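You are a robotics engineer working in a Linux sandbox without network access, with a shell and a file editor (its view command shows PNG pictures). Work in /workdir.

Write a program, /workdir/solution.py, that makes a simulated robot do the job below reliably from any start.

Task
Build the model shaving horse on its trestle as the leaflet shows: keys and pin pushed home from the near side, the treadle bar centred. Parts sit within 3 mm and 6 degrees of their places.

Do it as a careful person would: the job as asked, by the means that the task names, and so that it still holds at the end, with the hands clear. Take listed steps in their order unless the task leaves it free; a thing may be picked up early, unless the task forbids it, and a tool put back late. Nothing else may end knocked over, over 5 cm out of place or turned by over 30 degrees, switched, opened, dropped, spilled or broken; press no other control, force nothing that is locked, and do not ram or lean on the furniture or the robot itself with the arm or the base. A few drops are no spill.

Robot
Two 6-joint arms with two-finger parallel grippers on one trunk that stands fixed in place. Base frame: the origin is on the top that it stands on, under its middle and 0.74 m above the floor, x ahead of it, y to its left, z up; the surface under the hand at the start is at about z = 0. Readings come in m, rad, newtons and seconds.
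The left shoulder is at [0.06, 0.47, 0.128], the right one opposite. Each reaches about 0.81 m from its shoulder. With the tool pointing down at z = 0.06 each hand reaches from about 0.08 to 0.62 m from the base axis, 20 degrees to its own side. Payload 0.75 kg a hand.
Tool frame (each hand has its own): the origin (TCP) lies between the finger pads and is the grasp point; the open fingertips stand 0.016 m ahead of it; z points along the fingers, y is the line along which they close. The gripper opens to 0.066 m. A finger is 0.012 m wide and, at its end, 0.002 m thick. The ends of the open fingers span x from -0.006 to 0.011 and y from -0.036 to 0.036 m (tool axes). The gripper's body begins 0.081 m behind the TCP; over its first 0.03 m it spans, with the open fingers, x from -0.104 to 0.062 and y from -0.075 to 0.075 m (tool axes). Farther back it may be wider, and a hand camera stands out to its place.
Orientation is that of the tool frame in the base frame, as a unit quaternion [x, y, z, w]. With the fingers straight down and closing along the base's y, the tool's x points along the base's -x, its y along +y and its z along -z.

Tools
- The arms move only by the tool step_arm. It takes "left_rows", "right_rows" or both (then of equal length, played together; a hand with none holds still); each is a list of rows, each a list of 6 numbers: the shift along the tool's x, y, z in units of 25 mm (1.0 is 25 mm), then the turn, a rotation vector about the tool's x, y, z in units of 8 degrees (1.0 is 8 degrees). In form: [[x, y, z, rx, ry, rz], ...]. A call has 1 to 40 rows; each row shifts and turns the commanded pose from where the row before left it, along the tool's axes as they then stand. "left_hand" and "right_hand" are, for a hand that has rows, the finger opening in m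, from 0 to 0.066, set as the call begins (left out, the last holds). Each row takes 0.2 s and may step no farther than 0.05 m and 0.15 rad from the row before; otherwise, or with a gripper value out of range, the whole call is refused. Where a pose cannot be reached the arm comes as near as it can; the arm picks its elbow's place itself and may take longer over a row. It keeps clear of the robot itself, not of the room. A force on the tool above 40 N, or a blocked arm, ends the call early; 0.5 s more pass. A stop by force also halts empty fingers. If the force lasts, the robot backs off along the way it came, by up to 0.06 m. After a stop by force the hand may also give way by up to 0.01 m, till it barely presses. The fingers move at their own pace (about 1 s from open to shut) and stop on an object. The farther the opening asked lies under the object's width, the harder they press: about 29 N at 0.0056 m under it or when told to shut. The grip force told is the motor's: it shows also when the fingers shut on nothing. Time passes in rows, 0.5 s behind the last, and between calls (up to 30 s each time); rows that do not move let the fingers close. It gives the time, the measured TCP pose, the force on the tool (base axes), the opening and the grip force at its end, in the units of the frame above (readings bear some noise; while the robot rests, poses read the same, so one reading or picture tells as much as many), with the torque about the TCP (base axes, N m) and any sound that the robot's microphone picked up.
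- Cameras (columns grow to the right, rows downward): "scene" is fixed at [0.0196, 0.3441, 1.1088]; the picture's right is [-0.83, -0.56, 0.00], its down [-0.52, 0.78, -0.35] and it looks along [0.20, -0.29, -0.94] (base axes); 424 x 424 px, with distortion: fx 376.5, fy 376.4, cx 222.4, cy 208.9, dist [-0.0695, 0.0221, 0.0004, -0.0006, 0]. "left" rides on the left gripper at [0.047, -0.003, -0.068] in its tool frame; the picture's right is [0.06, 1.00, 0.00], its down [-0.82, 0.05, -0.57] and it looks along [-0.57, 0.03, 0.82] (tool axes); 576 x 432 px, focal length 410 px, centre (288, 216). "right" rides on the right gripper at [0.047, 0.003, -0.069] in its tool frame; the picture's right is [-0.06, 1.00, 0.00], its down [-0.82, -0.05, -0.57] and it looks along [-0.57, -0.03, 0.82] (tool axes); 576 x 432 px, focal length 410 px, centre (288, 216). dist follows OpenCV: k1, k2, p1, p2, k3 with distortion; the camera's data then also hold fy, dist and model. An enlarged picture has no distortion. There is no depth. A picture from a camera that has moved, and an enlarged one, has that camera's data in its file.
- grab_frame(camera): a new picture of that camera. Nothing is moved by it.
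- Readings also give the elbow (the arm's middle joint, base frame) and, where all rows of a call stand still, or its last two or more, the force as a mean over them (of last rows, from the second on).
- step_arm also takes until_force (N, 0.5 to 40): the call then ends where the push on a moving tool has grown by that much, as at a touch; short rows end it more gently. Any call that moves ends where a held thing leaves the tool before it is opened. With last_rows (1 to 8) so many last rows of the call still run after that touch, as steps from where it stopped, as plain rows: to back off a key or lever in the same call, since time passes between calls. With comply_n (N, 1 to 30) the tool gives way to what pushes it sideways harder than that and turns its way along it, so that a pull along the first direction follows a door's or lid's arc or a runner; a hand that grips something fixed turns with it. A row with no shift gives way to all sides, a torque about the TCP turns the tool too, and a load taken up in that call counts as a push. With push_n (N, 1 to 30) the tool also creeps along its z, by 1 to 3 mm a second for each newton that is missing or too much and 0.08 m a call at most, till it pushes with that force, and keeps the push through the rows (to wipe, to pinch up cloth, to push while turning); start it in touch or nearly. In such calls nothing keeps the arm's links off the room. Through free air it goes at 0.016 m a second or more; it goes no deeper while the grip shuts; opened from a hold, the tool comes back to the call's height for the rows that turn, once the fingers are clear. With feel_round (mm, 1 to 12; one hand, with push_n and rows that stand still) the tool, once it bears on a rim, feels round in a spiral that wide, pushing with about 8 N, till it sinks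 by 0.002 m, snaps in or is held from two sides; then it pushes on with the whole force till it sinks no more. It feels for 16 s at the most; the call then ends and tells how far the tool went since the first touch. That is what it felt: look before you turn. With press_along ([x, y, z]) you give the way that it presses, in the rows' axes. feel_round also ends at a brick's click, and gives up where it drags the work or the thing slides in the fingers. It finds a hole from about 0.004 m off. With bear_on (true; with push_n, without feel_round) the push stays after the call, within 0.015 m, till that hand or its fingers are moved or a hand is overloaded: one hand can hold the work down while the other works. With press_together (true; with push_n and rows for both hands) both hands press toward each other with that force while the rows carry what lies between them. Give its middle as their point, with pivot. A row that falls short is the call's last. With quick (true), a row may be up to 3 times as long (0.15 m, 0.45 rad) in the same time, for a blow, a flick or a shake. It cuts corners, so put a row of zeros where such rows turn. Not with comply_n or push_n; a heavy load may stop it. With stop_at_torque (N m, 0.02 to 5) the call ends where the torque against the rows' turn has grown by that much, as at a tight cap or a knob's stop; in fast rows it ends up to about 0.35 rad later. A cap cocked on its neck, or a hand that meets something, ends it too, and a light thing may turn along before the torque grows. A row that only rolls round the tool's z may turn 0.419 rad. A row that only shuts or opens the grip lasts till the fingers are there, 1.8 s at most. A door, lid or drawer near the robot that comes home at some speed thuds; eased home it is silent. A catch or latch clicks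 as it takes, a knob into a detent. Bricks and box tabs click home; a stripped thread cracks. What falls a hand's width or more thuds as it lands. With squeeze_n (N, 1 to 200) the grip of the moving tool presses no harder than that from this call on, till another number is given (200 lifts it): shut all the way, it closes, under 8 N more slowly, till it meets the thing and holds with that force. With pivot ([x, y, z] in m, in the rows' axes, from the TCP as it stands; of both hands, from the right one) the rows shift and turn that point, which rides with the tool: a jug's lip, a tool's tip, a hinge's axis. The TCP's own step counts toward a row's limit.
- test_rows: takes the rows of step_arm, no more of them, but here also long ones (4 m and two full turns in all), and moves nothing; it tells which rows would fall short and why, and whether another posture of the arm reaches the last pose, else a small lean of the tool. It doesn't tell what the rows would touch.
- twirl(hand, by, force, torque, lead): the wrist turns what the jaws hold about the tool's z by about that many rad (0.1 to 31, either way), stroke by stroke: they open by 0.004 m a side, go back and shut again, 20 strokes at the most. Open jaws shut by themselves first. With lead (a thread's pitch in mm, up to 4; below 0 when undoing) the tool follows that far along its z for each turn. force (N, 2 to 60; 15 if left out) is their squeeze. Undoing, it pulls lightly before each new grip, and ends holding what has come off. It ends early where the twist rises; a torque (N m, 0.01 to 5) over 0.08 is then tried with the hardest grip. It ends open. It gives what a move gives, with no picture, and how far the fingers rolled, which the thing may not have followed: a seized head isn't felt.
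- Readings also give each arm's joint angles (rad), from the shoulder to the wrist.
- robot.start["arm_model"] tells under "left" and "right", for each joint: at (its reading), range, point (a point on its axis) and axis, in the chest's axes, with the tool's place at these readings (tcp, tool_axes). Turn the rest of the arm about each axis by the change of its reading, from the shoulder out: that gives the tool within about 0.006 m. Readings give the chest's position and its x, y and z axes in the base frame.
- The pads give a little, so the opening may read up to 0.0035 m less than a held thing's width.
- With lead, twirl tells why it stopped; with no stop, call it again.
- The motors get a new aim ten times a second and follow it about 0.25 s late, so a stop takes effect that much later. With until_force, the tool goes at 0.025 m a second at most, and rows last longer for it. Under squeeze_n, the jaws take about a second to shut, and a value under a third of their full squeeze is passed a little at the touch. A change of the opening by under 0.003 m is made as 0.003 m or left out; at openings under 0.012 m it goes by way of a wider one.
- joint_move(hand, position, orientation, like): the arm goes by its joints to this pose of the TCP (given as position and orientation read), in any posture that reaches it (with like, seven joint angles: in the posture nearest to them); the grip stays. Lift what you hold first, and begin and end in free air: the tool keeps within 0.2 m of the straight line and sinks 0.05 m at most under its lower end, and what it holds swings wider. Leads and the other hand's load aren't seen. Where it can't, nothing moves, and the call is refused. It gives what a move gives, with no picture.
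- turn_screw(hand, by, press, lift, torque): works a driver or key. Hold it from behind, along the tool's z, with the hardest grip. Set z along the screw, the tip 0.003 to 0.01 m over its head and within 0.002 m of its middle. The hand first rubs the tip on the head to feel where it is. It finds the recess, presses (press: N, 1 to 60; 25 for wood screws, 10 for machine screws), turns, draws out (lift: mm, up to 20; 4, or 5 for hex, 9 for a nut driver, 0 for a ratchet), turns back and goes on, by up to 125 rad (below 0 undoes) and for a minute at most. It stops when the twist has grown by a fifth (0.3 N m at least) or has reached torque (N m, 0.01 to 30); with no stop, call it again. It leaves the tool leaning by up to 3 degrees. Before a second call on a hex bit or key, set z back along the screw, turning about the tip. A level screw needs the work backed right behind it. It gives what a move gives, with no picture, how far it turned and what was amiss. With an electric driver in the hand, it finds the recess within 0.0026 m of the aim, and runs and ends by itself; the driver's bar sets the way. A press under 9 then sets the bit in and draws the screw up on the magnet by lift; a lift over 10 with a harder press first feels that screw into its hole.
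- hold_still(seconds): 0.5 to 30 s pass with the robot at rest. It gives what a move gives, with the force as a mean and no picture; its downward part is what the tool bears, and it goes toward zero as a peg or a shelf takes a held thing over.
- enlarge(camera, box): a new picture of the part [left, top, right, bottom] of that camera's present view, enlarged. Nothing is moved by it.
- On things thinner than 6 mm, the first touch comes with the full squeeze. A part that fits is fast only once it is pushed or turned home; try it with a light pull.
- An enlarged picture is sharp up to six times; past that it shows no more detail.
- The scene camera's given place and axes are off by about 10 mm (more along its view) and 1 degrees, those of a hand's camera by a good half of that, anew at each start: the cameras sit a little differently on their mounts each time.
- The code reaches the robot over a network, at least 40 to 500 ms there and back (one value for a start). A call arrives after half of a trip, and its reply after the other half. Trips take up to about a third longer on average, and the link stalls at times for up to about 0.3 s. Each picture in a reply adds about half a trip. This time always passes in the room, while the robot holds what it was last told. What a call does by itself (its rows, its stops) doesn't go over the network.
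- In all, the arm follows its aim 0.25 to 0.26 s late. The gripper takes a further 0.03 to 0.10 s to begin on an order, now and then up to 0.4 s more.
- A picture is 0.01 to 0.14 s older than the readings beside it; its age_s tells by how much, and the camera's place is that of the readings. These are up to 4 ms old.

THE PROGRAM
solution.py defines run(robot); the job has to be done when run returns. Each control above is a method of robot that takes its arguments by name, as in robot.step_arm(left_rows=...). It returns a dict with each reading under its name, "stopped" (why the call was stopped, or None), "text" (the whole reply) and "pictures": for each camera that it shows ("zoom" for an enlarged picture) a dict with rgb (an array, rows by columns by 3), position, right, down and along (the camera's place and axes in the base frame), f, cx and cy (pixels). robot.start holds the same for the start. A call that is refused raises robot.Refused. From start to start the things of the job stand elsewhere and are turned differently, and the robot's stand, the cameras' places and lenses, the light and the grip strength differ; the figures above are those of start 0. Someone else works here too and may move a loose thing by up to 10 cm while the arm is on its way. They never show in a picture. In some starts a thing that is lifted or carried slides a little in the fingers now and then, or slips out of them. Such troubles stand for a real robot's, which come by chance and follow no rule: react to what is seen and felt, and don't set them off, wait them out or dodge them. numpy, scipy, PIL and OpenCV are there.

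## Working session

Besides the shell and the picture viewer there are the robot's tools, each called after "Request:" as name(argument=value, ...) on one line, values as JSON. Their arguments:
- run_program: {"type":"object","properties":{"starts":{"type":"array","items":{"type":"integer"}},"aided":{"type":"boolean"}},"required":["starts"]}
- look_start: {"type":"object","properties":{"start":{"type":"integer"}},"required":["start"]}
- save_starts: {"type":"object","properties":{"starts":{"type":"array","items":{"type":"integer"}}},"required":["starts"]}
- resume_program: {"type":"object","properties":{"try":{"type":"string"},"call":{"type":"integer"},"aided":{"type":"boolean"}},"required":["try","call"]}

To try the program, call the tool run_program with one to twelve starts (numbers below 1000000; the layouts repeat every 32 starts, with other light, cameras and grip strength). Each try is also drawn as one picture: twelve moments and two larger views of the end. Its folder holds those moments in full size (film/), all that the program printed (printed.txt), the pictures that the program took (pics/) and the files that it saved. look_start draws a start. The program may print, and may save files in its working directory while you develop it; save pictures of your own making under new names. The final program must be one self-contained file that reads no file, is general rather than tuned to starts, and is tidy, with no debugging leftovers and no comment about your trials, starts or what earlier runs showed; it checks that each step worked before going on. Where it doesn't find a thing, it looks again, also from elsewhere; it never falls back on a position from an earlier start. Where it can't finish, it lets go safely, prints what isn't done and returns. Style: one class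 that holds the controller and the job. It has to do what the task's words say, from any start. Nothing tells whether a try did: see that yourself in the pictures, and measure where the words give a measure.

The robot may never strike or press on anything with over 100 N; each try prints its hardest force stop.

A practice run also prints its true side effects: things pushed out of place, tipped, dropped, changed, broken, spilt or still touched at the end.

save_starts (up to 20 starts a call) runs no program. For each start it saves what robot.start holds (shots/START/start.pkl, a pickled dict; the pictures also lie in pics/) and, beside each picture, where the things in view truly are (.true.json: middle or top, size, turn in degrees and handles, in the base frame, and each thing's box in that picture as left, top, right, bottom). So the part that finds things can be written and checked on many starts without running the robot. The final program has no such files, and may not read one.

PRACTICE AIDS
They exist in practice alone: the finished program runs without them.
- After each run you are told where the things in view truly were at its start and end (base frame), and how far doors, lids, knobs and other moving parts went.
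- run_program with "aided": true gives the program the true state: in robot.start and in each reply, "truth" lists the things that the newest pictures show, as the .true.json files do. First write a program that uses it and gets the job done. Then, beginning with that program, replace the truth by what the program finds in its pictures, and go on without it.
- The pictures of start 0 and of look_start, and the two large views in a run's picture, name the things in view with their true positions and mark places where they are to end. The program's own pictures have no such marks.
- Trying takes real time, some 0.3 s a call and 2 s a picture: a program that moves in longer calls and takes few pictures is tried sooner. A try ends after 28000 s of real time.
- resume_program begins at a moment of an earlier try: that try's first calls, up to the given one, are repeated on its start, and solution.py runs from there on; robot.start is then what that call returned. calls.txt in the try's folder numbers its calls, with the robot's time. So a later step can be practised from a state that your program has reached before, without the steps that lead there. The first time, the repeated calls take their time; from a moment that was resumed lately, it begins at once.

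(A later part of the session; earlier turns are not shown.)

```bash
cd /workdir; cat src/j_work.py
```

```text
    # ------------------------------------------------------------ handling parts

    def holds(self, arm):
        """Whether a hand still has its part; if not, the part may stick in its hole, or else is lost."""
        thing = arm.load
        if thing and arm.gap < 0.4 * arm.width:
            arm.load, thing.frame, thing.state = None, self.tool(arm) @ arm.grip, 'started' if thing.depth < np.inf else 'lost'
            self.set_fingers(arm, opening_for(arm.width))
            if thing.state == 'started':
                self.withdraw(arm)
                self.check(thing, None)
        return bool(arm.load)

    def sight(self, arm, thing):
        """Measure a part against the hand that comes for it; tells whether it is where it was."""
        view, before = self.look(arm), thing.frame
        if thing.state == 'started' and self.measure(thing, [view]):
            return True
        result = self.locate(thing, view, thing.frame)
        if result.there:
            thing.frame = result.frames[0]
            self.adopt(result.view)
        return result.there and gap_between(before, thing.frame)[0] < 12 * MM

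    def reach_for(self, arm, thing, anchor, tool, opening):
        """Bring open fingers round a part, to a pose in the frame of an anchor; tells whether they are there."""
        self.park(self.other(arm))
        arm.retreat = thing.kind.retreat
        if not (self.travel(arm, joints_for(arm.chain, anchor.frame @ tool @ arm.retreat), opening) and self.sight(arm, thing)):
            return False
        way = (anchor.frame @ tool)[:3, 2]
        if (self.settle(arm, anchor.frame @ tool @ at(z=-25), way, 1.8 * MM) and self.glide(arm, anchor.frame @ tool @ at(z=-5))
                and (self.sight(arm, thing) or thing.state == 'started') and self.settle(arm, anchor.frame @ tool, way, tries=2)):
            return True
        self.withdraw(arm)
        return False

    def pick(self, arm, thing, grip):
        """Take a part with a grip, and lift it if it is loose; tells whether it is then in the hand."""
        tool, arm.width = grip.tools[0], grip.widths[0]
        if not self.reach_for(arm, thing, thing, tool, opening_for(arm.width)):
            return False
        if not (self.squeeze(arm) and -5 * MM < arm.gap - arm.width < 4 * MM):
            arm.troubles.append(arm.joints)
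            self.set_fingers(arm, opening_for(arm.width))
            self.withdraw(arm)
            return False
        arm.grip = inverse(self.tool(arm)) @ thing.frame
        arm.grip = shifted(arm.grip, -place(arm.grip, tool[:3, 3])[1] * Y)
        arm.load, arm.grip_share, loose, thing.state = thing, 0.7, thing.state == 'loose', 'held'
        if loose:
            self.glide(arm, shifted(self.tool(arm), LIFT))
        if self.holds(arm):
            arm.grip = self.fit_grip(arm, self.look(arm))[0]
        return self.holds(arm)

    def drag(self, thing):
        """Draw a flat part out of a tight spot with shut fingers pressed on its top; tells whether that was tried."""
        flat = len(thing.kind.same) < 3 and place(thing.frame, thing.kind.model.corners)[:, 2].max() < 35 * MM
        plan = flat and self.plan_drag(thing)
        if not (plan and np.isfinite(plan.cost)):
            return False
        if self.reach_for(plan.arm, thing, thing, plan.tool @ at(z=-3), 0.0):
            pressing = shifted(thing.frame @ plan.tool, -10 * MM * Z)
            if self.glide(plan.arm, pressing, 3 * MM):
                self.glide(plan.arm, shifted(pressing, plan.shift), 3 * MM)
            self.withdraw(plan.arm)
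        thing.state = 'lost'
        return True

    def withdraw(self, arm):
        self.relax(arm)
        self.glide(arm, self.tool(arm) @ arm.retreat)

    def release(self, arm, state):
        """Let go of a part that is borne by something, and draw the hand back."""
        self.relax(arm)
        arm.load.frame, arm.load.state = self.tool(arm) @ arm.grip, state
        arm.load = None
        self.set_fingers(arm, opening_for(arm.width))
        self.withdraw(arm)

    def put_down(self, arm, legs=()):
        """Lay a held part on the table, if possible where one of the legs can take it up."""
        thing = arm.load
        held = (arm, grip_set([inverse(arm.grip)], [arm.width], [0.0]))
        self.park(self.other(arm))
        for height in np.multiply([0, 0, 4, 8, 15, 30], MM):
            spots, grips = self.free_spots(thing, height), grips_on(thing.kind.name)
            for choices in ([[leg] for leg in legs], [[(each, grips)] for each in self.arms], [[]]):
                cost, spot, _ = min([(np.inf, None, None)] + [self.best_spot(thing, spots, [held, *more]) for more in choices],
                                    key=lambda result: result[0])
                if np.isfinite(cost):
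                    break
            if spot is not None and self.travel(arm, joints_for(arm.chain, shifted(spot, LIFT) @ inverse(arm.grip))):
                if self.holds(arm):
                    arm.grip = self.fit_grip(arm, self.look(arm))[0]
                    self.settle(arm, shifted(spot, 10 * MM * Z) @ inverse(arm.grip), -Z, 2.5 * MM)
                    self.glide(arm, shifted(spot, -4 * MM * Z) @ inverse(arm.grip), 3 * MM)
                if self.holds(arm):
                    self.release(arm, 'loose')
                    thing.frame = pose(np.r_[thing.frame[:2, 3], spot[2, 3] - height], spot[:3, :3])
            if not self.holds(arm):
                return

    # ------------------------------------------------------------ fitting parts

    def on_way(self, stroke, depth, rise=1.0):
        """The pose that a stroke's part should have at a depth."""
        step = stroke.step
        rise = rise * step.rise * np.clip(depth / step.gate, 0, 1) * Z
        return shifted(self.homes(step)[stroke.home], self.way_out(step, stroke.side) * depth + rise)

    def depth_of(self, stroke, frame):
        tip = stroke.step.kind.tip
        return (place(frame, tip) - place(self.on_way(stroke, 0), tip)) @ self.way_out(stroke.step, stroke.side)

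    def progress(self, thing):
        """A part's depth, how far its tip is off its way, in the trestle's axes, and by which angle it is turned off it."""
        depth, tip = self.depth_of(thing.stroke, thing.frame), thing.kind.tip
        wanted = self.on_way(thing.stroke, depth)
        return depth, (place(thing.frame, tip) - place(wanted, tip)) @ self.trestle.frame[:3, :3], gap_between(thing.frame, wanted)[1]

    def line_up(self, arm):
        """Bring the free arm to its post, and the held part before its hole; gives that post, or None."""
        thing, stroke, step = arm.load, arm.load.stroke, arm.load.stroke.step
        focus = place(self.homes(step)[0], thing.kind.tip) + self.way_out(step, stroke.side) * step.watched
        if thing.depth == np.inf:
            first = [shifted(self.on_way(stroke, step.gate + STANDOFF), HEADROOM), self.on_way(stroke, step.gate + HOVER)]
            if not (self.park(arm) or self.holds(arm)):
                return None
        else:
            first = [self.on_way(stroke, thing.depth)] * 2
        post = self.look_on(arm, thing, focus, np.array([*first, self.on_way(stroke, stroke.end)]))
        ready = post and (thing.depth < np.inf or self.travel(arm, joints_for(arm.chain, first[0] @ inverse(arm.grip))))
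        return post if ready else None

    def insert(self, arm, post):
        """Work the held part along its way to its stroke's end, measuring it after each move; tells whether it got there."""
        thing, stroke, step = arm.load, arm.load.stroke, arm.load.stroke.step
        way = -self.way_out(step, stroke.side)
        probe, stride, beyond = np.multiply((5, 9, 1.5) if step.level else (7, 15, 4), MM)
        seated = stroke.end == 0 and thing.kind is not BAR and thing.kind is not KEY
        within = 3 * MM if stroke.end or thing.kind is KEY else min(0.7 * step.home, 2 * MM)
        tolerance, stalls, start, goal = 1.0, 0, np.inf, np.inf

        def tool_for(depth):
            return self.on_way(stroke, depth) @ inverse(arm.grip)

        for _ in range(50):
            twice = goal == np.inf and start > step.gate - 3 * MM
            if stalls > 7 or not (self.holds(arm) and self.measure_load(arm, post, twice)):
                return False
            depth, off, askew = self.progress(thing)
            if (goal < 0 and depth < within) if seated else abs(depth - stroke.end) < within:
                return True
            goal = max(goal, stroke.end)
            stalled = goal < np.inf and depth > goal + 0.6 * np.clip(start - goal, 0, 8 * MM)
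            thing.depth, stalls, start, goal = depth, stalls + stalled, depth, np.inf
            deepest = -beyond * (1 + stalls / 3) if seated else stroke.end + 1 * MM * (thing.kind is KEY)
            outside = depth > step.gate - (3 if stalled else 2) * MM
            if stalled and stalls % 2:
                goal = max(depth - probe, deepest)
                going = self.wiggle(arm, tool_for(goal), way, (2 + stalls / 3) * MM)
            elif outside and (stalled or depth > step.gate + 2 * HOVER or length([*off / step.catch, askew / (3 * DEG)]) > tolerance):
                tolerance, going = tolerance + 0.15, True
                if abs(depth - step.gate - HOVER) > HOVER:
                    going = self.approach(arm, tool_for(step.gate + 3 * HOVER), way, not stalled)
                going = going and self.settle(arm, tool_for(step.gate + HOVER), way, 0.9 * MM)
            elif outside:
                tolerance, goal = 0.8, step.gate - probe
                going = self.glide(arm, shifted(self.tool(arm), way * (depth - goal)), 3 * MM)
            elif stalled or depth < stroke.end:
                going = self.glide(arm, tool_for(max(depth + 4 * MM * stalled, stroke.end + 1 * MM)), 3 * MM)
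            else:
                goal = max(depth - stride * np.clip(2 - length(off) / HOVER, 0.35, 1), deepest)
                going = self.glide(arm, tool_for(goal), 3 * MM)
            stalls += 2 * (not going)
        return False

    def carry_out(self, arm):
        """Insert the held part, let it go and measure it; if it will not go in, lay it down again."""
        thing, stroke, step = arm.load, arm.load.stroke, arm.load.stroke.step
        for _ in range(2):
            post = self.line_up(arm)
            arrived = post is not None and self.insert(arm, post)
            if not self.holds(arm):
                return
            thing.frame, thing.failures = self.tool(arm) @ arm.grip, thing.failures + (not arrived)
            thing.depth, off, _ = self.progress(thing)
            if arrived or (length(off) < 20 * MM and thing.depth < step.borne):
                self.release(arm, 'started')
                return self.check(thing, self.both_views(arm, place(thing.frame, thing.kind.tip)), thing.kind is not KEY)
            arm.troubles.append(arm.joints)
            if (post or length(off) < 20 * MM) and thing.depth < step.gate + 2 * HOVER:
                self.glide(arm, shifted(self.tool(arm), self.way_out(step, stroke.side) * (step.gate + 3 * HOVER - thing.depth)))
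            thing.depth = np.inf
        self.put_down(arm)

    def pinch(self, key):
        """Press a key home with one finger on its head and one behind its tenon; tells whether there is room for that."""
        tenon = self.parts[key.stroke.step.on]
        middle, aside = pose((0, -10 * MM, key.stroke.step.seat[2, 3] + 5.6 * MM)), max(key.depth - 10 * MM, 0)
        tools = [middle @ turned(Y, lean) @ pose(rotation=hand_axes(heading)) @ pose(-FINGER_TIP * Z)
                 for lean in np.arange(-24, 25, 4) for heading in (0, np.pi)]
        grips = grip_set(tools, [WIDE_OPEN] * len(tools), np.zeros(len(tools)))
        costs = np.array([self.grip_costs(arm, key, grips, tenon.frame[None], np.zeros(3))[0] for arm in self.arms])
        hand, best = np.unravel_index(self.cheapest(costs.ravel(), key), costs.shape)
        if not np.isfinite(costs.min()):
            return False
        arm = self.arms[hand]
        if self.reach_for(arm, key, tenon, pose(-aside * Y) @ tools[best], WIDE_OPEN):
            if aside:
                self.glide(arm, tenon.frame @ tools[best], 3 * MM)
            self.set_fingers(arm, PINCH_GAP - min(key.pinches, 3) * MM)
            key.depth, key.pinches = np.clip(arm.gap - PINCH_GAP - 1 * MM, 0, key.depth), key.pinches + 1
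            self.set_fingers(arm, arm.gap + 20 * MM)
            self.withdraw(arm)
            self.check(key, [self.look(arm)])
        key.failures += key.state != 'built'
        key.pinches *= key.state != 'built'
        return True

    def check(self, part, views, finished=True):
        """See how a part that was let go sits, and count it as built if it is in its place."""
        if not ((views and self.measure(part, views)) or self.examine(part)):
            part.state = 'lost'
            return
        step, (depth, off, askew) = part.stroke.step, self.progress(part)
        if finished and abs(depth) < step.home and length(off) < 1.8 * MM + 2 * step.play[0] and askew < 5 * DEG + step.play[4]:
            part.state = 'built'

    # ------------------------------------------------------------ the job

    def advance(self, number):
        """Make one attempt at a step: take a part, and put it in or lay it down better."""
        step, thing = LEAFLET_STEPS[number - 1], self.parts[number]
        if thing and thing.state == 'started':
            if thing.kind is KEY and thing.depth < 21 * MM and self.pinch(thing):
                return
            plan = self.plan_onward(thing, step)
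        else:
            parts = [thing for thing in self.things if thing.kind is step.kind and thing.state in ('loose', 'lost')]
            for thing in parts:
                if thing.state == 'lost':
                    self.search(thing)
            known = [thing for thing in parts if thing.frame is not None] or [thing for thing in parts[:1] if self.search(thing)]
            if not known:
                return
            strokes = self.first_strokes(known[0], step)
            if not any(np.isfinite(each.costs).any() for each in strokes):
                known[0].failures += 1
                return
            thing = known[0] if len(known) == 1 else min(known, key=lambda each: self.plan(each, strokes).cost + 3 * each.failures)
            self.parts[number], thing.depth = thing, np.inf
            if not self.inspect(thing):
                thing.state = 'lost'
                return
            plan = self.plan(thing, strokes)
            if (plan.cost == np.inf or not plan.stroke and plan.cost > 30 - 4 * thing.failures) and self.drag(thing):
                return
        if not (np.isfinite(plan.cost) and self.pick(plan.arm, thing, plan.grip)):
            thing.failures += 1
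            if thing.state == 'started':
                self.check(thing, None)
            elif thing.state == 'loose':
                thing.state = 'lost'
        elif plan.stroke:
            thing.stroke = plan.stroke
            self.carry_out(plan.arm)
        else:
            self.put_down(plan.arm, self.finishing_legs(thing, strokes))

    def in_place(self, number):
        return self.parts[number] is not None and self.parts[number].state == 'built'

    def build(self, number):
        """Do one step of the leaflet; tells whether its part is in place."""
        for _ in range(12):
            if self.in_place(number) or any(arm.load for arm in self.arms):
                break
            troubles = sum(thing.failures for thing in self.things)
            self.advance(number)
            if sum(thing.failures for thing in self.things) > troubles:
                self.find_trestle()
        return self.in_place(number)

    def review(self):
        """Measure again all that later work may have shaken loose; tells whether it is still in place."""
        for part in self.built[1:]:
            if any(part.kind is kind for kind in (KEY, PIN, BAR, PAD)):
                part.state = 'started'
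                self.check(part, None)
        return len(self.built) == len(self.parts)

    def run(self):
        numbers = range(1, len(self.parts))
        for _ in range(4 * self.explore()):
            if not all(self.build(number) for number in numbers) or self.review():
                break
        for arm in self.arms:
            if arm.load:
                self.put_down(arm)
            self.park(arm)
        missing = [LEAFLET_STEPS[number - 1].kind.name for number in numbers if not self.in_place(number)]
        print('Not in place: ' + ', '.join(missing) + '.' if missing else 'The shaving horse is built.')


def run(robot):
    HorseBuilder(robot).run()
```

```bash
cd /workdir; cat src/h_plan.py
```

```text
    # ------------------------------------------------------------ choosing grips

    @staticmethod
    def ease(arm, tools, fitting=False):
        """The postures for stacks of tool poses, and for each stack a cost.

        That is endless out of reach, and high near joint limits and where the arm has had trouble before.
        """
        postures = joints_for(arm.chain, tools)
        room = np.minimum(joint_room(postures), 5 * (np.nan_to_num(wrist_radius(postures)) - 0.11)).min(0)
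        smooth = np.abs(postures - postures[0]).max((0, -1)) < 0.9
        stretch = np.maximum(0.95 - postures[..., 2].min(0), 0)
        costs = 0.045 / (np.abs(room) + 0.005) + 1.2 * (1 + tools[0, ..., 2, 2]) + (12 if fitting else 3) * stretch ** 2
        for trouble in arm.troubles:
            costs += 1.5 * np.exp(-np.sum((postures[0] - trouble) ** 2, -1) / 0.3 ** 2)
        return postures, np.where((room > 0.012) & smooth, costs, np.inf)

    def grip_costs(self, arm, thing, grips, frames, lead, fitting=False):
        """For each pose of a part and each grip, the cost of taking or leaving it there and carrying it by a lead."""
        tools, boxes = frames[:, None] @ grips.tools, self.obstacles([thing], fitting)
        table, chosen = np.full(tools.shape[:2], np.inf), tools[..., 2, 2] < 0.3
        chosen[chosen] = np.all(box_distances(boxes, place(tools[chosen], HAND_BALLS[[0, 6, 8, 10], :3])) > 0.018, -1)
        tools, widths = tools[chosen], np.broadcast_to(grips.widths, chosen.shape)[chosen]
        postures, costs = self.ease(arm, np.stack([tools, tools @ thing.kind.retreat, shifted(tools, lead), shifted(tools, lead / 2)]), fitting)
        for width, (stage, shut) in itertools.product(np.unique(widths), ((0, False), (1, False), (0, True), (2, True), (3, True))):
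            balls = np.r_[HAND_BALLS, finger_balls(width if shut else opening_for(width))]
            which = np.isfinite(costs) & (widths == width)
            rooms = free_room(arm.chain, postures[stage][which], balls, boxes)
            body_room, finger_room = rooms[:, :BODY_BALLS].min(1), rooms[:, BODY_BALLS:].min(1)
            room = np.minimum(body_room + 1.5 * MM * (min(thing.failures, 4) - 1), finger_room)
            costs[which] += (np.where(room > 0.5 * MM, 0.8 * MM / (np.abs(room) + 0.5 * MM), np.inf)
                             + np.maximum(8 * MM - body_room, 0) / (1.8 * MM))
        table[chosen] = costs + np.maximum(3 * MM - place(tools, FINGER_TIP * Z[None])[:, 0, 2], 0) / (2.5 * MM)
        return table

    def way_out(self, step, side):
        return -side * self.parts[step.on].frame[:3, :3] @ step.way

    def homes(self, step):
        """The poses in which a step's part is in its place."""
        return self.parts[step.on].frame @ step.seat @ step.kind.same

    def stroke(self, arm, thing, step, side, start, end, taking=0.0):
        """A move of a part from one depth, or from outside, to another; with each grip's cost and home pose."""
        grips, out = grips_on(thing.kind.name), self.way_out(step, side)
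        frames = shifted(self.homes(step), out * end)
        lead = out * (step.gate + STANDOFF - end) + HEADROOM if start is None else out * (start - end)
        costs = self.grip_costs(arm, thing, grips, frames, lead, True) + grips.costs + taking
        if start is None and step.level:
            mouths = pose(place(frames, thing.kind.tip[None]) + out * (step.watched - step.gate))
            mouths = (inverse(frames[:, None] @ grips.tools @ arm.mount) @ mouths)[..., :3, 3]
            costs += 2 * (np.abs(mouths[..., 1]) > 0.46 * mouths[..., 2])
        return Record(arm=arm, step=step, side=side, end=end, costs=costs.min(0), homes=costs.argmin(0))

    def first_strokes(self, thing, step):
        """The strokes that bring a part from outside either home, or to a pause from which it can be got home."""
        strokes = []
        for side in (1, -1) if step.kind is BAR else (1,):
            strokes += [self.stroke(arm, thing, step, side, None, 0.0) for arm in self.arms]
            if len(step.ends) > 1:
                rest = 2 if step.kind is KEY else min(self.stroke(arm, thing, step, side, step.ends[1], 0.0).costs.min() for arm in self.arms)
                pauses = [self.stroke(arm, thing, step, side, None, step.ends[-1]) for arm in self.arms if np.isfinite(rest)]
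                strokes += [changed(each, costs=each.costs + rest + 1) for each in pauses]
        return strokes

    def plan_onward(self, thing, step):
        """The plan to take a part that is partway in as far as one grip can."""
        strokes, grips, frames = [], grips_on(thing.kind.name), thing.frame @ inverse(step.kind.same[thing.stroke.home]) @ step.kind.same
        taking = {arm.name: self.grip_costs(arm, thing, grips, frames, np.zeros(3)) / 2 for arm in self.arms}
        for end in step.ends[(step.ends < thing.depth - 4 * MM) | (step.ends == 0)]:
            strokes += [self.stroke(arm, thing, step, thing.stroke.side, thing.depth, end, taking[arm.name]) for arm in self.arms]
            if min(each.costs.min() for each in strokes) < 5:
                break
        stroke = min(strokes, key=lambda each: each.costs.min() + 100 * each.end)
        best = self.cheapest(stroke.costs, thing)
        thing.frame, thing.stroke = frames[stroke.homes[best]], changed(stroke, home=stroke.homes[best])
        return Record(cost=stroke.costs[best], arm=stroke.arm, grip=some_grips(grips, [best]), stroke=thing.stroke)

    def cheapest(self, costs, thing):
        """The number of a low cost, chosen the more at random the more often the part has given trouble."""
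        return np.argmin(costs + thing.failures * self.random.uniform(0, 0.5, len(costs)))

    def free_spots(self, thing, height=0.0):
        """Some poses in which a part could be let go at a height over the table, with room all round."""
        balls, count = thing.kind.balls, 12000
        x, y, yaw = self.random.uniform((0.06, -0.5, -np.pi), (0.58, 0.5, np.pi), (count, 3)).T
        rests = np.array(thing.kind.rests)[self.random.integers(len(thing.kind.rests), size=count)]
        frames = pose(np.c_[x, y, np.full(count, height)], spin(Z, yaw)) @ rests @ self.random.choice(thing.kind.same, count)
        room = box_distances(self.obstacles([thing])[1:], place(frames, balls[:, :3])) - balls[:, 3]
        return frames[room.min(1) > 12 * MM]

    def best_spot(self, thing, spots, legs):
        """The spot that is cheapest for all the legs, each an arm and its grips: the cost, the pose and the first grip."""
        legs = [(arm, some_grips(grips, np.argsort(grips.costs)[:min(60, np.isfinite(grips.costs).sum())])) for arm, grips in legs]
        rough = np.zeros(len(spots))
        for arm, grips in legs:
            tools = spots[:, None] @ grips.tools
            costs = np.full(tools.shape[:2], np.inf)
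            level = (tools[..., 2, 2] < -0.3) & (place(tools, finger_balls(0.02)[:6, :3])[..., 2].min(-1) > -3 * MM)
            costs[level] = self.ease(arm, tools[level][None])[1]
            rough = rough + (costs + grips.costs).min(1, initial=np.inf)
            spots, rough = spots[np.isfinite(rough)], rough[np.isfinite(rough)]
        if not len(spots):
            return np.inf, None, None
        spots = spots[np.argsort(rough + self.random.uniform(0, 0.8, len(rough)))[:150]]
        tables = [self.grip_costs(arm, thing, grips, spots, LIFT) + grips.costs for arm, grips in legs]
        totals = sum(table.min(1) for table in tables)
        best = totals.argmin()
        return totals[best], spots[best], some_grips(legs[0][1], [tables[0][best].argmin()])

    def finishing_legs(self, thing, strokes):
        """Each arm with its grips, costed by the cheapest of its strokes."""
        grips = grips_on(thing.kind.name)
        return [(arm, changed(grips, costs=np.min([each.costs for each in strokes if each.arm is arm], 0))) for arm in self.arms]

    def plan(self, thing, strokes):
        """The arm and grip to take a loose part with, and its stroke if it need not be laid down and taken anew."""
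        grips = grips_on(thing.kind.name)
        taking = {arm.name: self.grip_costs(arm, thing, grips, thing.frame[None], LIFT)[0] for arm in self.arms}
        stroke = min(strokes, key=lambda each: (taking[each.arm.name] + each.costs).min())
        costs = taking[stroke.arm.name] + stroke.costs
        best = self.cheapest(costs, thing)
        plans = [Record(cost=costs[best], arm=stroke.arm, grip=some_grips(grips, [best]), stroke=changed(stroke, home=stroke.homes[best]))]
        if plans[0].cost > 8:
            spots = self.free_spots(thing)
            for arm, leg in itertools.product(self.arms, self.finishing_legs(thing, strokes)):
                cost, _, grip = self.best_spot(thing, spots, [(arm, changed(grips, costs=taking[arm.name] + grips.costs)), leg])
                plans.append(Record(cost=cost + 2, arm=arm, grip=grip, stroke=None))
        for askew, arm in itertools.product((False, True), self.arms):
            if min(each.cost for each in plans) > 22:
                grips = grips_on(thing.kind.name, askew)
                costs = self.grip_costs(arm, thing, grips, thing.frame[None], LIFT)[0] + grips.costs
                best = self.cheapest(costs, thing)
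                plans.append(Record(cost=costs[best] + 16, arm=arm, grip=some_grips(grips, [best]), stroke=None))
        return min(plans, key=lambda each: each.cost)

    def plan_drag(self, thing):
        """The cost, arm, pose of the tool in the part's frame and shift with which to draw a flat part to where it is easily taken."""
        model, balls, grips, count = thing.kind.model, thing.kind.balls, grips_on(thing.kind.name), 2500
        middle, floor = place(thing.frame, model.middle), place(thing.frame, model.corners)[:, 2].min()
        points = middle * [1, 1, 0] + self.random.uniform(-0.7, 0.7, (30 * count, 3)) * [model.radius, model.radius, 0]
        tops = np.array([thickness(model, thing.frame, middle + Z, points + 2.5 * MM * aside) for aside in (X, Y, -X, -Y)]).min(0)
        points = self.random.choice((points + np.outer(tops + floor, Z))[tops > 5 * MM], count)
        heading, pitch, twist = self.random.uniform((0, 0, 0), (360, 48, 360), (count, 3)).T * DEG
        axes = hand_axes(heading, pitch) @ spin(Z, twist)
        tools = pose(points - axes[:, :, 2] * FINGER_TIP + np.outer(5 * MM * np.abs(axes[:, 2, 0]), Z), axes)
        presses = grip_set(inverse(thing.frame) @ tools, np.zeros(count), 30 * length((points - middle)[:, :2], axis=1))
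        shifts = np.concatenate([spin(Z, np.arange(0, 360, 20) * DEG) @ X * far for far in (0.05, 0.09, 0.14)])
        swept = place(thing.frame, balls[:, :3]) + np.linspace(0, 1, 7)[:, None, None, None] * shifts[:, None]
        room = (box_distances(self.obstacles([thing])[1:], swept) - balls[:, 3]).min(2)
        shifts = shifts[room.min(0) > np.minimum(room[0], 10 * MM) - 1 * MM]
        frames, plans = shifted(thing.frame, np.r_[np.zeros((1, 3)), shifts]), []
        taking = np.min([self.grip_costs(arm, thing, grips, frames, LIFT) + grips.costs for arm in self.arms], (0, 2))
        for arm in self.arms:
            costs = self.grip_costs(arm, thing, presses, frames, LIFT)
            costs = costs + costs[0] + presses.costs + taking[:, None]
            costs[0] = np.inf
            end, best = np.unravel_index(self.cheapest(costs.ravel(), thing), costs.shape)
            plans.append(Record(cost=costs[end, best], arm=arm, tool=presses.tools[best], shift=(frames[end] - frames[0])[:3, 3]))
        return min(plans, key=lambda each: each.cost)
```

```bash
cd /workdir; cat src/b_models.py; cat src/g_survey.py
```

```text
# ---------------------------------------------------------------- the kit

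KEY_HOLE = (8.6, 12)


@functools.lru_cache(16)
def fingers(gap, wider=0.0):
    """Both fingers at an opening, in the tool frame, with the middle of their ends on its z."""
    half = gap / MM / 2
    return solid(*[loft([(-45, rectangle(40.6 + wider, 19.5, -0.9, side * (half + 12.8))),
                         (16, rectangle(10 + wider, 1.4, 0, side * (half + 0.7)))], 'dark') for side in (-1, 1)])


def tenon(low, high, key_height, stuff):
    """A tenon with a bevelled top and the hole for its key."""
    shaft = rectangle(17.9, 14)
    return (loft([(low, shaft), (high - 2, shaft), (high, rectangle(14.2, 12.6))], stuff),
            bore(rectangle(*KEY_HOLE, 0, key_height), -7, 7, 0.9))


def slot(span, x, low, high):
    """A slot for the lever, with ends that are bevelled at the top."""
    return loft([(low, rectangle(span, 14.4, x)), (high - 2, rectangle(span, 14.4, x)), (high, rectangle(span + 4, 14.4, x))])


def kind(name, *pieces, lies=(), same=(), alike=(), mark=None, tip=(0, 0, 0), grips=(), retreat=40, holds=(), floor=0.0,
         **options):
    """A kind of thing.

    lies: turns that lay it down in the ways it can rest; same: turns that leave it unchanged;
    alike: turns that nearly do; mark: a point, and an axis to view it along, that tells those apart;
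    tip: the point that meets its hole or peg; grips: point, closing axis, width and cost of each place to take it;
    retreat: from how far back a hand comes for it; holds and floor: the names of the things that may rest on it, and at what height.
    """
    model = solid(*pieces, **options)
    rests = []
    for lying in lies or [np.eye(4)]:
        corners = place(lying, model.corners)
        rests.append(shifted(lying, -np.r_[place(lying, model.middle)[:2], corners[:, 2].min()]))
    return Record(name=name, model=model, stuff=pieces[0].stuff, rests=rests, same=np.array([np.eye(4), *same]),
                  alike=np.array([np.eye(4), *alike]), mark=mark, tip=np.multiply(tip, MM), grips=grips, holds=holds, floor=floor * MM,
                  retreat=at(z=-retreat), balls=covering_balls(model) if grips else None)


UPRIGHT, HALF_TURN = np.eye(4), turned(Z, 180)
ROLLS = turned(Y, np.arange(15, 360, 15))
ON_A_SIDE = [turned(Y, 90), turned(X, 90)]
KEY_SLOPE = turned(X, -5)

TRESTLE = kind(
    'trestle', prism(rectangle(409, 129.5), 1, 16.7, 'walnut'),
    *[loft([(16.7, circle(11.6, a * 184.7, b * 44.7)), (85.5, circle(14.2, a * 161.3, b * 17.2))], 'maple')
      for a in (-1, 1) for b in (-1, 1)],
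    prism(rectangle(376, 48.2, -2.6), 85.5, 106.8, 'maple'),
    *[prism(rectangle(span, 14.5, x), 85.5, 106.8) for x, span in ((-155, 18.6), (-95, 18.6), (-27.8, 42))],
    *[prism(circle(7.7, x), 106.8, 128.2, 'walnut', (0, 1.4)) for x in (116, 144)], alike=[HALF_TURN], spacing=1.0 * MM)
LEAFLET = kind('leaflet', loft([(0, rectangle(420, 193)), (265, rectangle(420, 3, 0, 56))], 'paper'),
               spacing=2.0 * MM, steps=20)
BLOCK = kind('slotted block', prism(rectangle(180, 70), 0, 24, 'walnut', (0, 1.5)),
             *[prism(rectangle(span, 15.5, x), 8, 24) for x, span in ((-60, 19.5), (0, 19.5), (60, 27.5))],
             alike=[HALF_TURN], holds=['lever'], floor=8, spacing=1.0 * MM)
PIN_REST = kind('pin rest', *[prism(rectangle(200, 8, 0, y), 0, 12, 'maple') for y in (-16, 16)],
                *[prism(rectangle(8, 24, x), 0, 8, 'maple') for x in (-94, 94)],
                holds=['pin', 'treadle bar', 'key'], floor=11, spacing=1.0 * MM)
RISER = kind(
    'riser', prism(rectangle(17.9, 14.1), 0, 16, 'cherry'), prism(rectangle(29.9, 41.9), 16, 45.6, 'cherry'),
    *tenon(45.6, 90, 71.4, 'cherry'), lies=[UPRIGHT, *ON_A_SIDE], alike=[HALF_TURN], mark=((0, 0, 71.4), Y),
    grips=[((0, 0, 78), Y, 14, 0), ((0, 0, 78), X, 18, 0), ((0, 0, 35), X, 30, 0.1), ((0, 0, 35), Y, 42, 0.1)])
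BRIDGE = kind(
    'bridge', prism(cut_corners(rectangle(220, 43.6), 1.4), 0.5, 19.7, 'maple'),
    *[prism(rectangle(18.5, 14.4, x), 0.5, 19.7) for x in (-85, -25)], slot(31, 35, 0.5, 19.7),
    bore(circle(8.4, 35, 10), -21.8, -7.2, 1.4), bore(circle(8.4, 35, 10), 7.2, 21.8),
    lies=[UPRIGHT, turned(X, 90)], alike=[HALF_TURN], tip=(-55, 0, 0),
    grips=[((-45, 0, 10), Y, 44, 0), ((-20, 0, 10), Y, 44, 0.8), ((0, 0, 10), Y, 44, 1.5)])
LEVER = kind(
    'lever', loft([(0, rectangle(15.5, 14)), (4, rectangle(25.3, 14)), (149, rectangle(25.3, 14))], 'maple'),
    *tenon(149, 195, 176.3, 'maple'), bore(circle(8.4, 0, 128), -7, 7, 1.4), bore(circle(9.3, 0, 25.2), -7, 7, 1.4),
    lies=[UPRIGHT, *ON_A_SIDE], alike=[HALF_TURN], mark=((0, 0, 176.3), Y),
    grips=[((0, 0, 172), Y, 14, 0), ((0, 0, 172), X, 18, 0.2)])
HEAD = kind(
    'head', prism(np.array([(33, 14), (17, 24), (-33, 24), (-33, -24), (17, -24), (33, -14)]), 0, 22, 'walnut', (2, 2)),
    prism(rectangle(18.6, 14.4, -13.2), 0, 22), alike=[HALF_TURN], tip=(-13, 0, 0), grips=[((-4, 0, 11), Y, 48, 0)])
SEAT = kind('seat', prism(superellipse(58, 92), 0, 14, 'cherry', (2, 2)),
            *[prism(circle(8.4, x), 0, 14) for x in (-14, 14)], same=[HALF_TURN], grips=[((0, 0, 7), X, 58, 0)])
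PAD = kind('pad', prism(superellipse(54, 84), 0, 15, 'leather', (3.5, 3.5)),
           same=[HALF_TURN], grips=[((0, 0, 7.5), X, 54, 0)])
KEY = kind('key', loft([(-28, rectangle(7.9, 14.6)), (28, rectangle(7.9, 4.8))], 'walnut', 'y'),
           lies=[KEY_SLOPE, turned(Y, 90)], same=[turned(Y, 180)], alike=[HALF_TURN],
           mark=((0, 0, 0), X), tip=(0, 28, 0),
           grips=[((0, -22, 0), X, 8, 0), ((0, -14, 0), X, 8, 0.5), ((0, -20, 0), Z, 13, 0.8), ((0, 0, 0), Y, 56, 5)])
PIN = kind('pin', prism(circle(14), -36.5, -19.5, 'brass', (1.6, 0), 'y'),
           loft([(-19.5, circle(7.9)), (30.2, circle(7.9)), (36.5, circle(3.4))], 'brass', 'y'),
           same=ROLLS, alike=[HALF_TURN], tip=(0, 36, 0), grips=[((0, -30, 0), X, 14, 0), ((0, -8, 0), X, 8, 0.5)])
BAR = kind('treadle bar', prism(circle(8.9), -60, 60, 'walnut', (1.5, 1.5), 'y'),
           same=[*ROLLS, HALF_TURN, *(HALF_TURN @ ROLLS)], grips=[((0, y, 0), X, 9, 0) for y in (-54, -20, 20, 54)], retreat=26)
KIT = (TRESTLE, LEAFLET, BRIDGE, BLOCK, PIN_REST, LEVER, SEAT, HEAD, PAD, RISER, RISER, BAR, PIN, KEY, KEY, KEY)


def look_alikes(kind, frame):
    """A resting thing's pose and, if there is one, another in which it would look nearly the same."""
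    frames = frame @ kind.alike
    if kind is KEY:
        frames[1] = frames[1] @ turned(X, -10 * round(frame[2, 2]))
    return frames


def step(kind, on, seat, way, gate, borne, watched, home, catch, rise=0.0, pauses=(), play=(0.4, 0.3, 0.3, 0.4, 0.4, 0.4),
         pivot=None):
    """A step of the leaflet: a part goes to its seat on an earlier step's part (0 is the trestle), along a way.

    Depths are distances from the seat. The part meets its hole at the gate, stays up by itself from the depth borne
    on, is looked at where its tip is at the depth watched, is in its place from the depth home on, and may be taken
    anew at the pauses. It enters higher by the rise, is caught by the bevels if its tip is no farther off than the
    catch, along x and across that, and sits with a play, in mm and degrees, about its middle or a pivot.
    """
    return Record(kind=kind, on=on, seat=seat, way=way, level=way[2] == 0, gate=gate * MM, borne=borne * MM,
                  watched=watched * MM, home=home * MM, catch=np.repeat(catch, [1, 2]) * MM, rise=rise * MM,
                  ends=np.multiply([0, *pauses], MM), play=np.multiply(play, np.repeat([MM, DEG], 3)),
                  pivot=pose(kind.model.middle) if pivot is None else pivot)


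def key_step(on, height, rise):
    return step(KEY, on, at(0, 1, height) @ KEY_SLOPE, Y, 36, 16, 36, 1.8, (1, 2.2), rise, (9,), play=(0.4, 1.5, 0.5, 1, 2, 1.5))


# Till the first key holds its tail down, the bridge hangs forward and tilts the risers with it.
LEAFLET_STEPS = (
    *[step(RISER, 0, at(x, 0, 90.8), -Z, 16, 8, 25, 2.8, (1.2, 1.2), play=(0.7, 0.3, 0.4, 0.4, 1.2, 0.5)) for x in (-155, -95)],
    step(BRIDGE, 0, at(-70, 0, 136.4), -Z, 44.2, 34, 25, 7, (2, 1.2), play=(1.2, 0.4, 0.7, 0.6, 1.8, 0.4)),
    key_step(1, 70.3, 5), key_step(2, 70.3, 3.5),
    step(LEVER, 0, at(-34.6, 0, 18.2), -Z, 138, 120, 114, 2.8, (2.8, 1.1), play=(1.2, 0.3, 0.7, 0.3, 2.5, 0.6), pivot=at(z=128)),
    step(PIN, 3, at(35, -3.6, 10), Y, 54.7, 30, 55, 2, (1.8, 1.8), pauses=(12, 26), play=(0.3, 1, 0.3, 0.5, 0, 0.5)),
    step(BAR, 6, at(0, 0, 25.2), Y, 67, 46, 7, 1.8, (1.4, 1.4), pauses=(10, 20, 31, 41), play=(0.3, 1.5, 0.4, 2, 0, 2)),
    step(HEAD, 6, at(13.2, 0, 149), -Z, 46, 36, 30, 2.8, (2, 1.1), play=(0.4, 0.3, 0.4, 0.7, 1, 1)), key_step(6, 175.3, 3.5),
    step(SEAT, 0, at(130, 0, 106.8), -Z, 21.5, 14, 15, 2.2, (1.4, 1.4)),
    step(PAD, 0, at(130, 0, 120.8), -Z, 7.5, 4, 8, 2.2, (1.4, 1.4)))

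    # ------------------------------------------------------------ getting to know the arms and the room

    def find_mount(self, arm, views):
        """Measure where a camera sits from the open fingers: they stay put in its pictures, and never show the table."""
        view = changed(views[0], tone=np.mean([each.tone for each in views], 0), frame=arm.mount, blockers=[], balls=None)
        model, gains = fingers(WIDE_OPEN), 0.5 - np.max([stuff_shares(each, arm.table)['table'] for each in views], 0)
        shift = breed(lambda shift: gains[sketch(view, model, pose(shift)) > 0].sum(),
                      self.random.normal(0, 7 * MM, (200, 3)), [3 * MM] * 3, self.random)
        hand = body(model, np.eye(4), changed(lens_freedom(view, 5 * MM, 0.6 * DEG), amounts=np.r_[shift / (5 * MM), 0, 0, 0]))
        arm.mount = inverse(best_fit([view], [hand]).frames[0]) @ arm.mount

    def sight_trestle(self, view, frame, count):
        """Measure where a view's camera is with regard to the trestle, which is near a pose; tells how well."""
        loose = lens_freedom(view, 10 * MM, 2.5 * DEG)
        result = best_fit([view], [body(TRESTLE.model, frame, loose)], count=count)
        seen = inverse(result.frames[0]) @ view.frame
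        covariance = loose.basis @ inverse(result.information) @ loose.basis.T + np.diag([0.7 * MM] * 3 + [0.2 * DEG] * 3) ** 2
        return Record(view=view, camera=seen, hits=result.hits.sum(), share=result.shares[0],
                      weights=np.linalg.cholesky(inverse(covariance)).T)

    def calibrate(self, sightings):
        """Fit both arms' small errors, and the trestle's place, to where the cameras were seen to be."""
        spreads = np.repeat([3 * MM, 1.5 * DEG, 1.5 * DEG, 1.5 * DEG, 3 * MM, 2 * DEG], 3)
        start = self.trestle.frame

        def misses(values):
            self.trestle.frame = nudged(start, np.array([*values[:2] * 0.05, 0, 0, 0, values[2] * 0.2]))
            parts = [values]
            for arm, errors in zip(self.arms, values[3:].reshape(2, -1) * spreads):
                arm.chain = changed(arm.drawn, base=nudged(arm.drawn.base, errors[:6]), offsets=errors[6:12],
                                    flange=nudged(at(x=3.3), errors[12:]))
                own = [each for each in sightings if each.view.arm is arm]
                if own:
                    cameras = tool_at(arm.chain, np.array([each.view.joints for each in own])) @ arm.mount
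                    twists = twist_between(cameras, self.trestle.frame @ np.array([each.camera for each in own]))
                    parts += [each.weights @ twist for each, twist in zip(own, twists)]
            return np.concatenate(parts)

        return misses(least_squares(misses, np.zeros(39), loss='soft_l1', f_scale=2, max_nfev=30).x)[39:]

    def find_walls(self, views):
        """Take the walls to stand where the table is last seen."""
        for view in views:
            ground = ground_points(view)
            on_table = ~grown(stuff_shares(view, view.arm.table)['table'] < 0.8, 4)
            ground = ground[grown(on_table, 4) & (length(ground - view.frame[:3, 3], axis=2) < 0.65)]
            if len(ground) > 1000:
                self.walls = np.maximum(self.walls, np.percentile(ground[:, :2], 99.9, axis=0))

    def solids(self, without=()):
        """The models and poses of the things that stand about or are held."""
        loads = [(arm.load, self.tool(arm) @ arm.grip) for arm in self.arms if arm.load]
        return ([(thing.kind.model, thing.frame) for thing in self.standing(without)]
                + [(thing.kind.model, frame) for thing, frame in loads if not any(thing is each for each in without)])

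    def resting_poses(self, kind, point):
        """The ways in which a thing can rest at a point, on the table or on a holder that stands there."""
        height = 0.0
        for holder in self.standing():
            if kind.name in holder.kind.holds and np.all(np.abs(place(inverse(holder.frame), point)[:2])
                                                    < holder.kind.model.corners.max(0)[:2] + 10 * MM):
                height = holder.kind.floor
        return [shifted(rest, np.r_[point[:2], height]) for rest in kind.rests]

    def clearest(self, thing, views, frame, count):
        """The numbers of the views that show most of a thing at a pose."""
        others = self.solids([thing])
        sizes = [len(visible_edges(view, thing.kind.model, frame, others).points) for view in views]
        return [k for k in np.argsort(sizes)[::-1][:count] if sizes[k] >= 0.4 * max(sizes)]

    def identify(self, thing, views, frame):
        """Fit a thing, and the poses of it that look alike, to some views."""
        model, others = thing.kind.model, self.solids([thing])
        best = None
        for tilt, count in ((2 * DEG, 1), (15 * DEG, 3)):
            for start in look_alikes(thing.kind, frame):
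                views = [changed(view, freedoms=[lens_freedom(view, 1 * MM, 0.15 * DEG)]) for view in views]
                loose = resting_freedom(model, start, 3 * MM, 4 * DEG, 1 * MM + 0.5 * tilt * model.radius, tilt)
                result = best_fit(views, [body(model, start, loose)], others, count=count)
                if best is None or result.merit > best.merit * (1 + tilt):
                    best = result
            if best.shares[0] > 0.62 or not thing.kind.grips:
                break
        return best

    def signs(self, views, thing, without=()):
        """The evidence for a thing in views, where nothing else that is known, but for some things, is in the way."""
        limits = np.array([NEAR_RIGHT_CORNER, self.walls + (9 if thing.kind is LEAFLET else -2 * MM)])
        return [evidence(view, thing.kind.model, self.solids([thing, *without]), limits) for view in views]

    def find_leaflet(self, views):
        frame = cover_colour(views, self.signs(views, self.things[1]), LEAFLET.model, self.random)
        frame = frame if frame[0, 1] > 0 else frame @ HALF_TURN
        loose = resting_freedom(LEAFLET.model, frame, 6 * MM, 1.5 * DEG)
        self.things[1].frame = best_fit(views, [body(LEAFLET.model, frame, loose)], self.solids()).frames[0]

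    def learn_arms(self, views, close_views):
        """Calibrate both arms against the trestle, which is known only roughly; tells whether that worked."""
        ways = look_alikes(TRESTLE, self.trestle.frame)
        trials = [[self.sight_trestle(view, frame, 5) for view in close_views] for frame in ways]
        best = np.argmax([sum(each.hits * each.share ** 2 for each in trial) for trial in trials])
        self.trestle.frame, sightings = ways[best], trials[best]
        for count in (3, 1, 0):
            sightings = [each for each in sightings if each.share > 0.7 and each.hits > 150]
            while sightings:
                misses = length(self.calibrate(sightings).reshape(-1, 6), axis=1)
                if misses.max() < 5:
                    break
                del sightings[misses.argmax()]
            if count:
                sightings = [self.sight_trestle(self.placed(view), self.trestle.frame, count) for view in views + close_views]
        return all(sum(each.view.arm is arm for each in sightings) >= 4 for arm in self.arms)

    def find(self, thing, views):
        """Search views for a thing whose place is not known; tells whether it was found."""
        kind, guesses = thing.kind, []
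        signs = self.signs(views, thing)
        if kind is LEVER:
            guesses += [(1.0, holder.frame @ at(x, 0, 8)) for holder in self.standing() if holder.kind is BLOCK for x in (-60, 60)]
        for view, sign in zip(views, signs):
            for point in patches_of(view, sign, kind) if view.frame[2, 2] < -0.85 else ():
                guesses += [best_outline(view, sign, kind.model, frame, kind.model.radius)
                            for frame in self.resting_poses(kind, point)]
        best, tried = 0.2, []
        for score, frame in sorted(guesses, key=lambda guess: -guess[0]):
            if score < 0.1 or len(tried) == 5 or any(gap_between(frame, other)[0] < 5 * MM for other in tried):
                continue
            if box_distances(self.fixtures(), place(frame, kind.model.middle)) < 0:
                continue
            tried.append(frame)
            chosen = self.clearest(thing, views, frame, 3)
            result = self.identify(thing, [views[k] for k in chosen], frame)
            merit = result.shares[0] * (score + agreement([(views[k], signs[k]) for k in chosen], kind.model, result.frames[0])) / 2
            if merit > best:
                best, thing.frame = merit, result.frames[0]
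        return best > 0.2

    def survey(self, arm, places):
        """Views straight down on some places of the table."""
        return [self.look(arm) for x, y in places if self.watch(arm, np.array([x, y, 0]), 80 * DEG, 0.42)]

    def tour(self, scatter=0.0):
        """Views of the whole table."""
        views = []
        for arm in self.arms:
            places = np.multiply(SURVEY_PLACES, [1, -arm.side]) + self.random.normal(0, scatter, (len(SURVEY_PLACES), 2))
            views += self.survey(arm, places)
            self.park(arm)
        return views

    def explore(self):
        """Get to know the cameras, the arms, the room and the kit; tells whether the trestle was found."""
        for arm in self.arms:
            self.park(arm)
        for attempt in range(3):
            views = self.tour(0.03 * attempt)
            for arm in self.arms:
                own = [view for view in views if view.arm is arm]
                arm.table = table_colour(own)
                self.find_mount(arm, own)
            views = [self.placed(view) for view in views]
            self.trestle.frame = cover_colour(views, self.signs(views, self.trestle), TRESTLE.model, self.random)
            close_views = []
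            for arm in self.arms:
                for dip, distance, swing, roll, aside in TRESTLE_VIEWS:
                    point = place(self.trestle.frame, TRESTLE.model.middle) - arm.side * aside * Y
                    if self.watch(arm, point, dip * DEG, distance, [swing * DEG], roll * DEG):
                        close_views.append(self.look(arm))
                self.park(arm)
            if self.learn_arms(views, close_views):
                views = [self.placed(view) for view in views + close_views]
                self.find_walls(views)
                self.find_leaflet(views)
                self.find_kit(views)
                return True
        return False

    def find_kit(self, views):
        """Find the parts and their holders in views, and in some more if any are missed."""
        if not all([self.find(thing, views) for thing in self.things[2:]]):
            views = views + self.tour(0.05)
            for thing in self.things[2:]:
                if thing.frame is None:
                    self.find(thing, views)
        self.unexplored = []

    def find_trestle(self):
        """Measure anew where the trestle stands, with all that is on it; tells whether it was recognised."""
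        before, riders = self.trestle.frame, [thing for thing in self.things if thing.state in ('built', 'started')]
        views = []
        for arm in self.arms:
            self.park(self.other(arm))
            if not arm.load and self.watch(arm, place(before, TRESTLE.model.middle), 60 * DEG, 0.42):
                views.append(self.look(arm))
        for attempt in range(2 * bool(views)):
            start = cover_colour(views, self.signs(views, self.trestle, riders), TRESTLE.model, self.random) if attempt else before
            start = start if start[:3, 0] @ before[:3, 0] > 0 else start @ HALF_TURN
            loose = resting_freedom(TRESTLE.model, start, 10 * MM, 3 * DEG)
            bodies = [body(thing.kind.model, start @ inverse(before) @ thing.frame, loose) for thing in self.built]
            result = best_fit([self.unsure(view, 0.6) for view in views], bodies, self.solids(riders), count=5)
            if result.share > 0.58:
                for thing in riders:
                    thing.frame = result.frames[0] @ inverse(before) @ thing.frame
                return True
        return False

    def nearest_arm(self, point):
        return self.arms[int(point[1] < 0)]

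    def search(self, thing):
        """Look for a thing round where it was, and then all over the table; tells whether it was found."""
        last, thing.frame, thing.state = thing.frame, None, 'loose'
        if last is not None:
            arm = self.nearest_arm(last[:3, 3])
            self.park(self.other(arm))
            if self.find(thing, self.survey(arm, last[:2, 3] + [[0, 0.04], [0, -0.04]])):
                return True
            self.park(arm)
        return any(self.find(thing, self.tour(scatter)) for scatter in (0.03, 0.06))

    def inspect(self, thing):
        """Measure a loose part from close by and see which way round it is; tells whether it is still there."""
        kind = thing.kind
        middle = place(thing.frame, kind.model.middle)
        arm = self.nearest_arm(middle)
        self.park(self.other(arm))
        if not self.watch(arm, middle, 65 * DEG, 0.2 + kind.model.radius, subject=thing):
            return True
        view = self.look(arm, middle, 1.3 * kind.model.radius + 20 * MM)
        results = sorted((self.locate(thing, view, frame) for frame in look_alikes(kind, thing.frame)), key=lambda each: -each.merit)
        if not results[0].there:
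            return False
        thing.frame = results[0].frames[0]
        if kind.mark and (kind is not KEY or results[1].merit > 0.7 * results[0].merit):
            self.read_mark(arm, thing)
        return True

    def read_mark(self, arm, thing):
        """See which way round a part is: a key by its taper, a tenon by the side on which its hole is countersunk."""
        kind, mark = thing.kind, at(*thing.kind.mark[0])
        point, axis = (thing.frame @ mark)[:3, 3], thing.frame[:3, :3] @ kind.mark[1]
        swing = np.arctan2(axis[1], axis[0]) - self.heading(arm, point)
        if not self.watch(arm, point, (30 if abs(axis[2]) < 0.7 else 70) * DEG, 0.19, [swing, swing + np.pi], subject=thing):
            return
        view, frames = self.look(arm, point, 30 * MM), look_alikes(kind, thing.frame)
        results = [best_fit([view], [body(kind.model, frame, freedom(point, 3 * MM, 1.5 * DEG))], self.solids([thing]))
                   for frame in frames]
        best = np.argmax([result.merit for result in results])
        if kind is not KEY:
            facing = int(place(inverse(frames[0]), view.frame[:3, 3])[1] > 0)
            face = results[best].frames[0] @ mark @ at(y=-7 if best == facing else 7)
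            best = facing if mouth_excess(view, face) > 1.7 * MM else 1 - facing
        thing.frame = frames[best]
```

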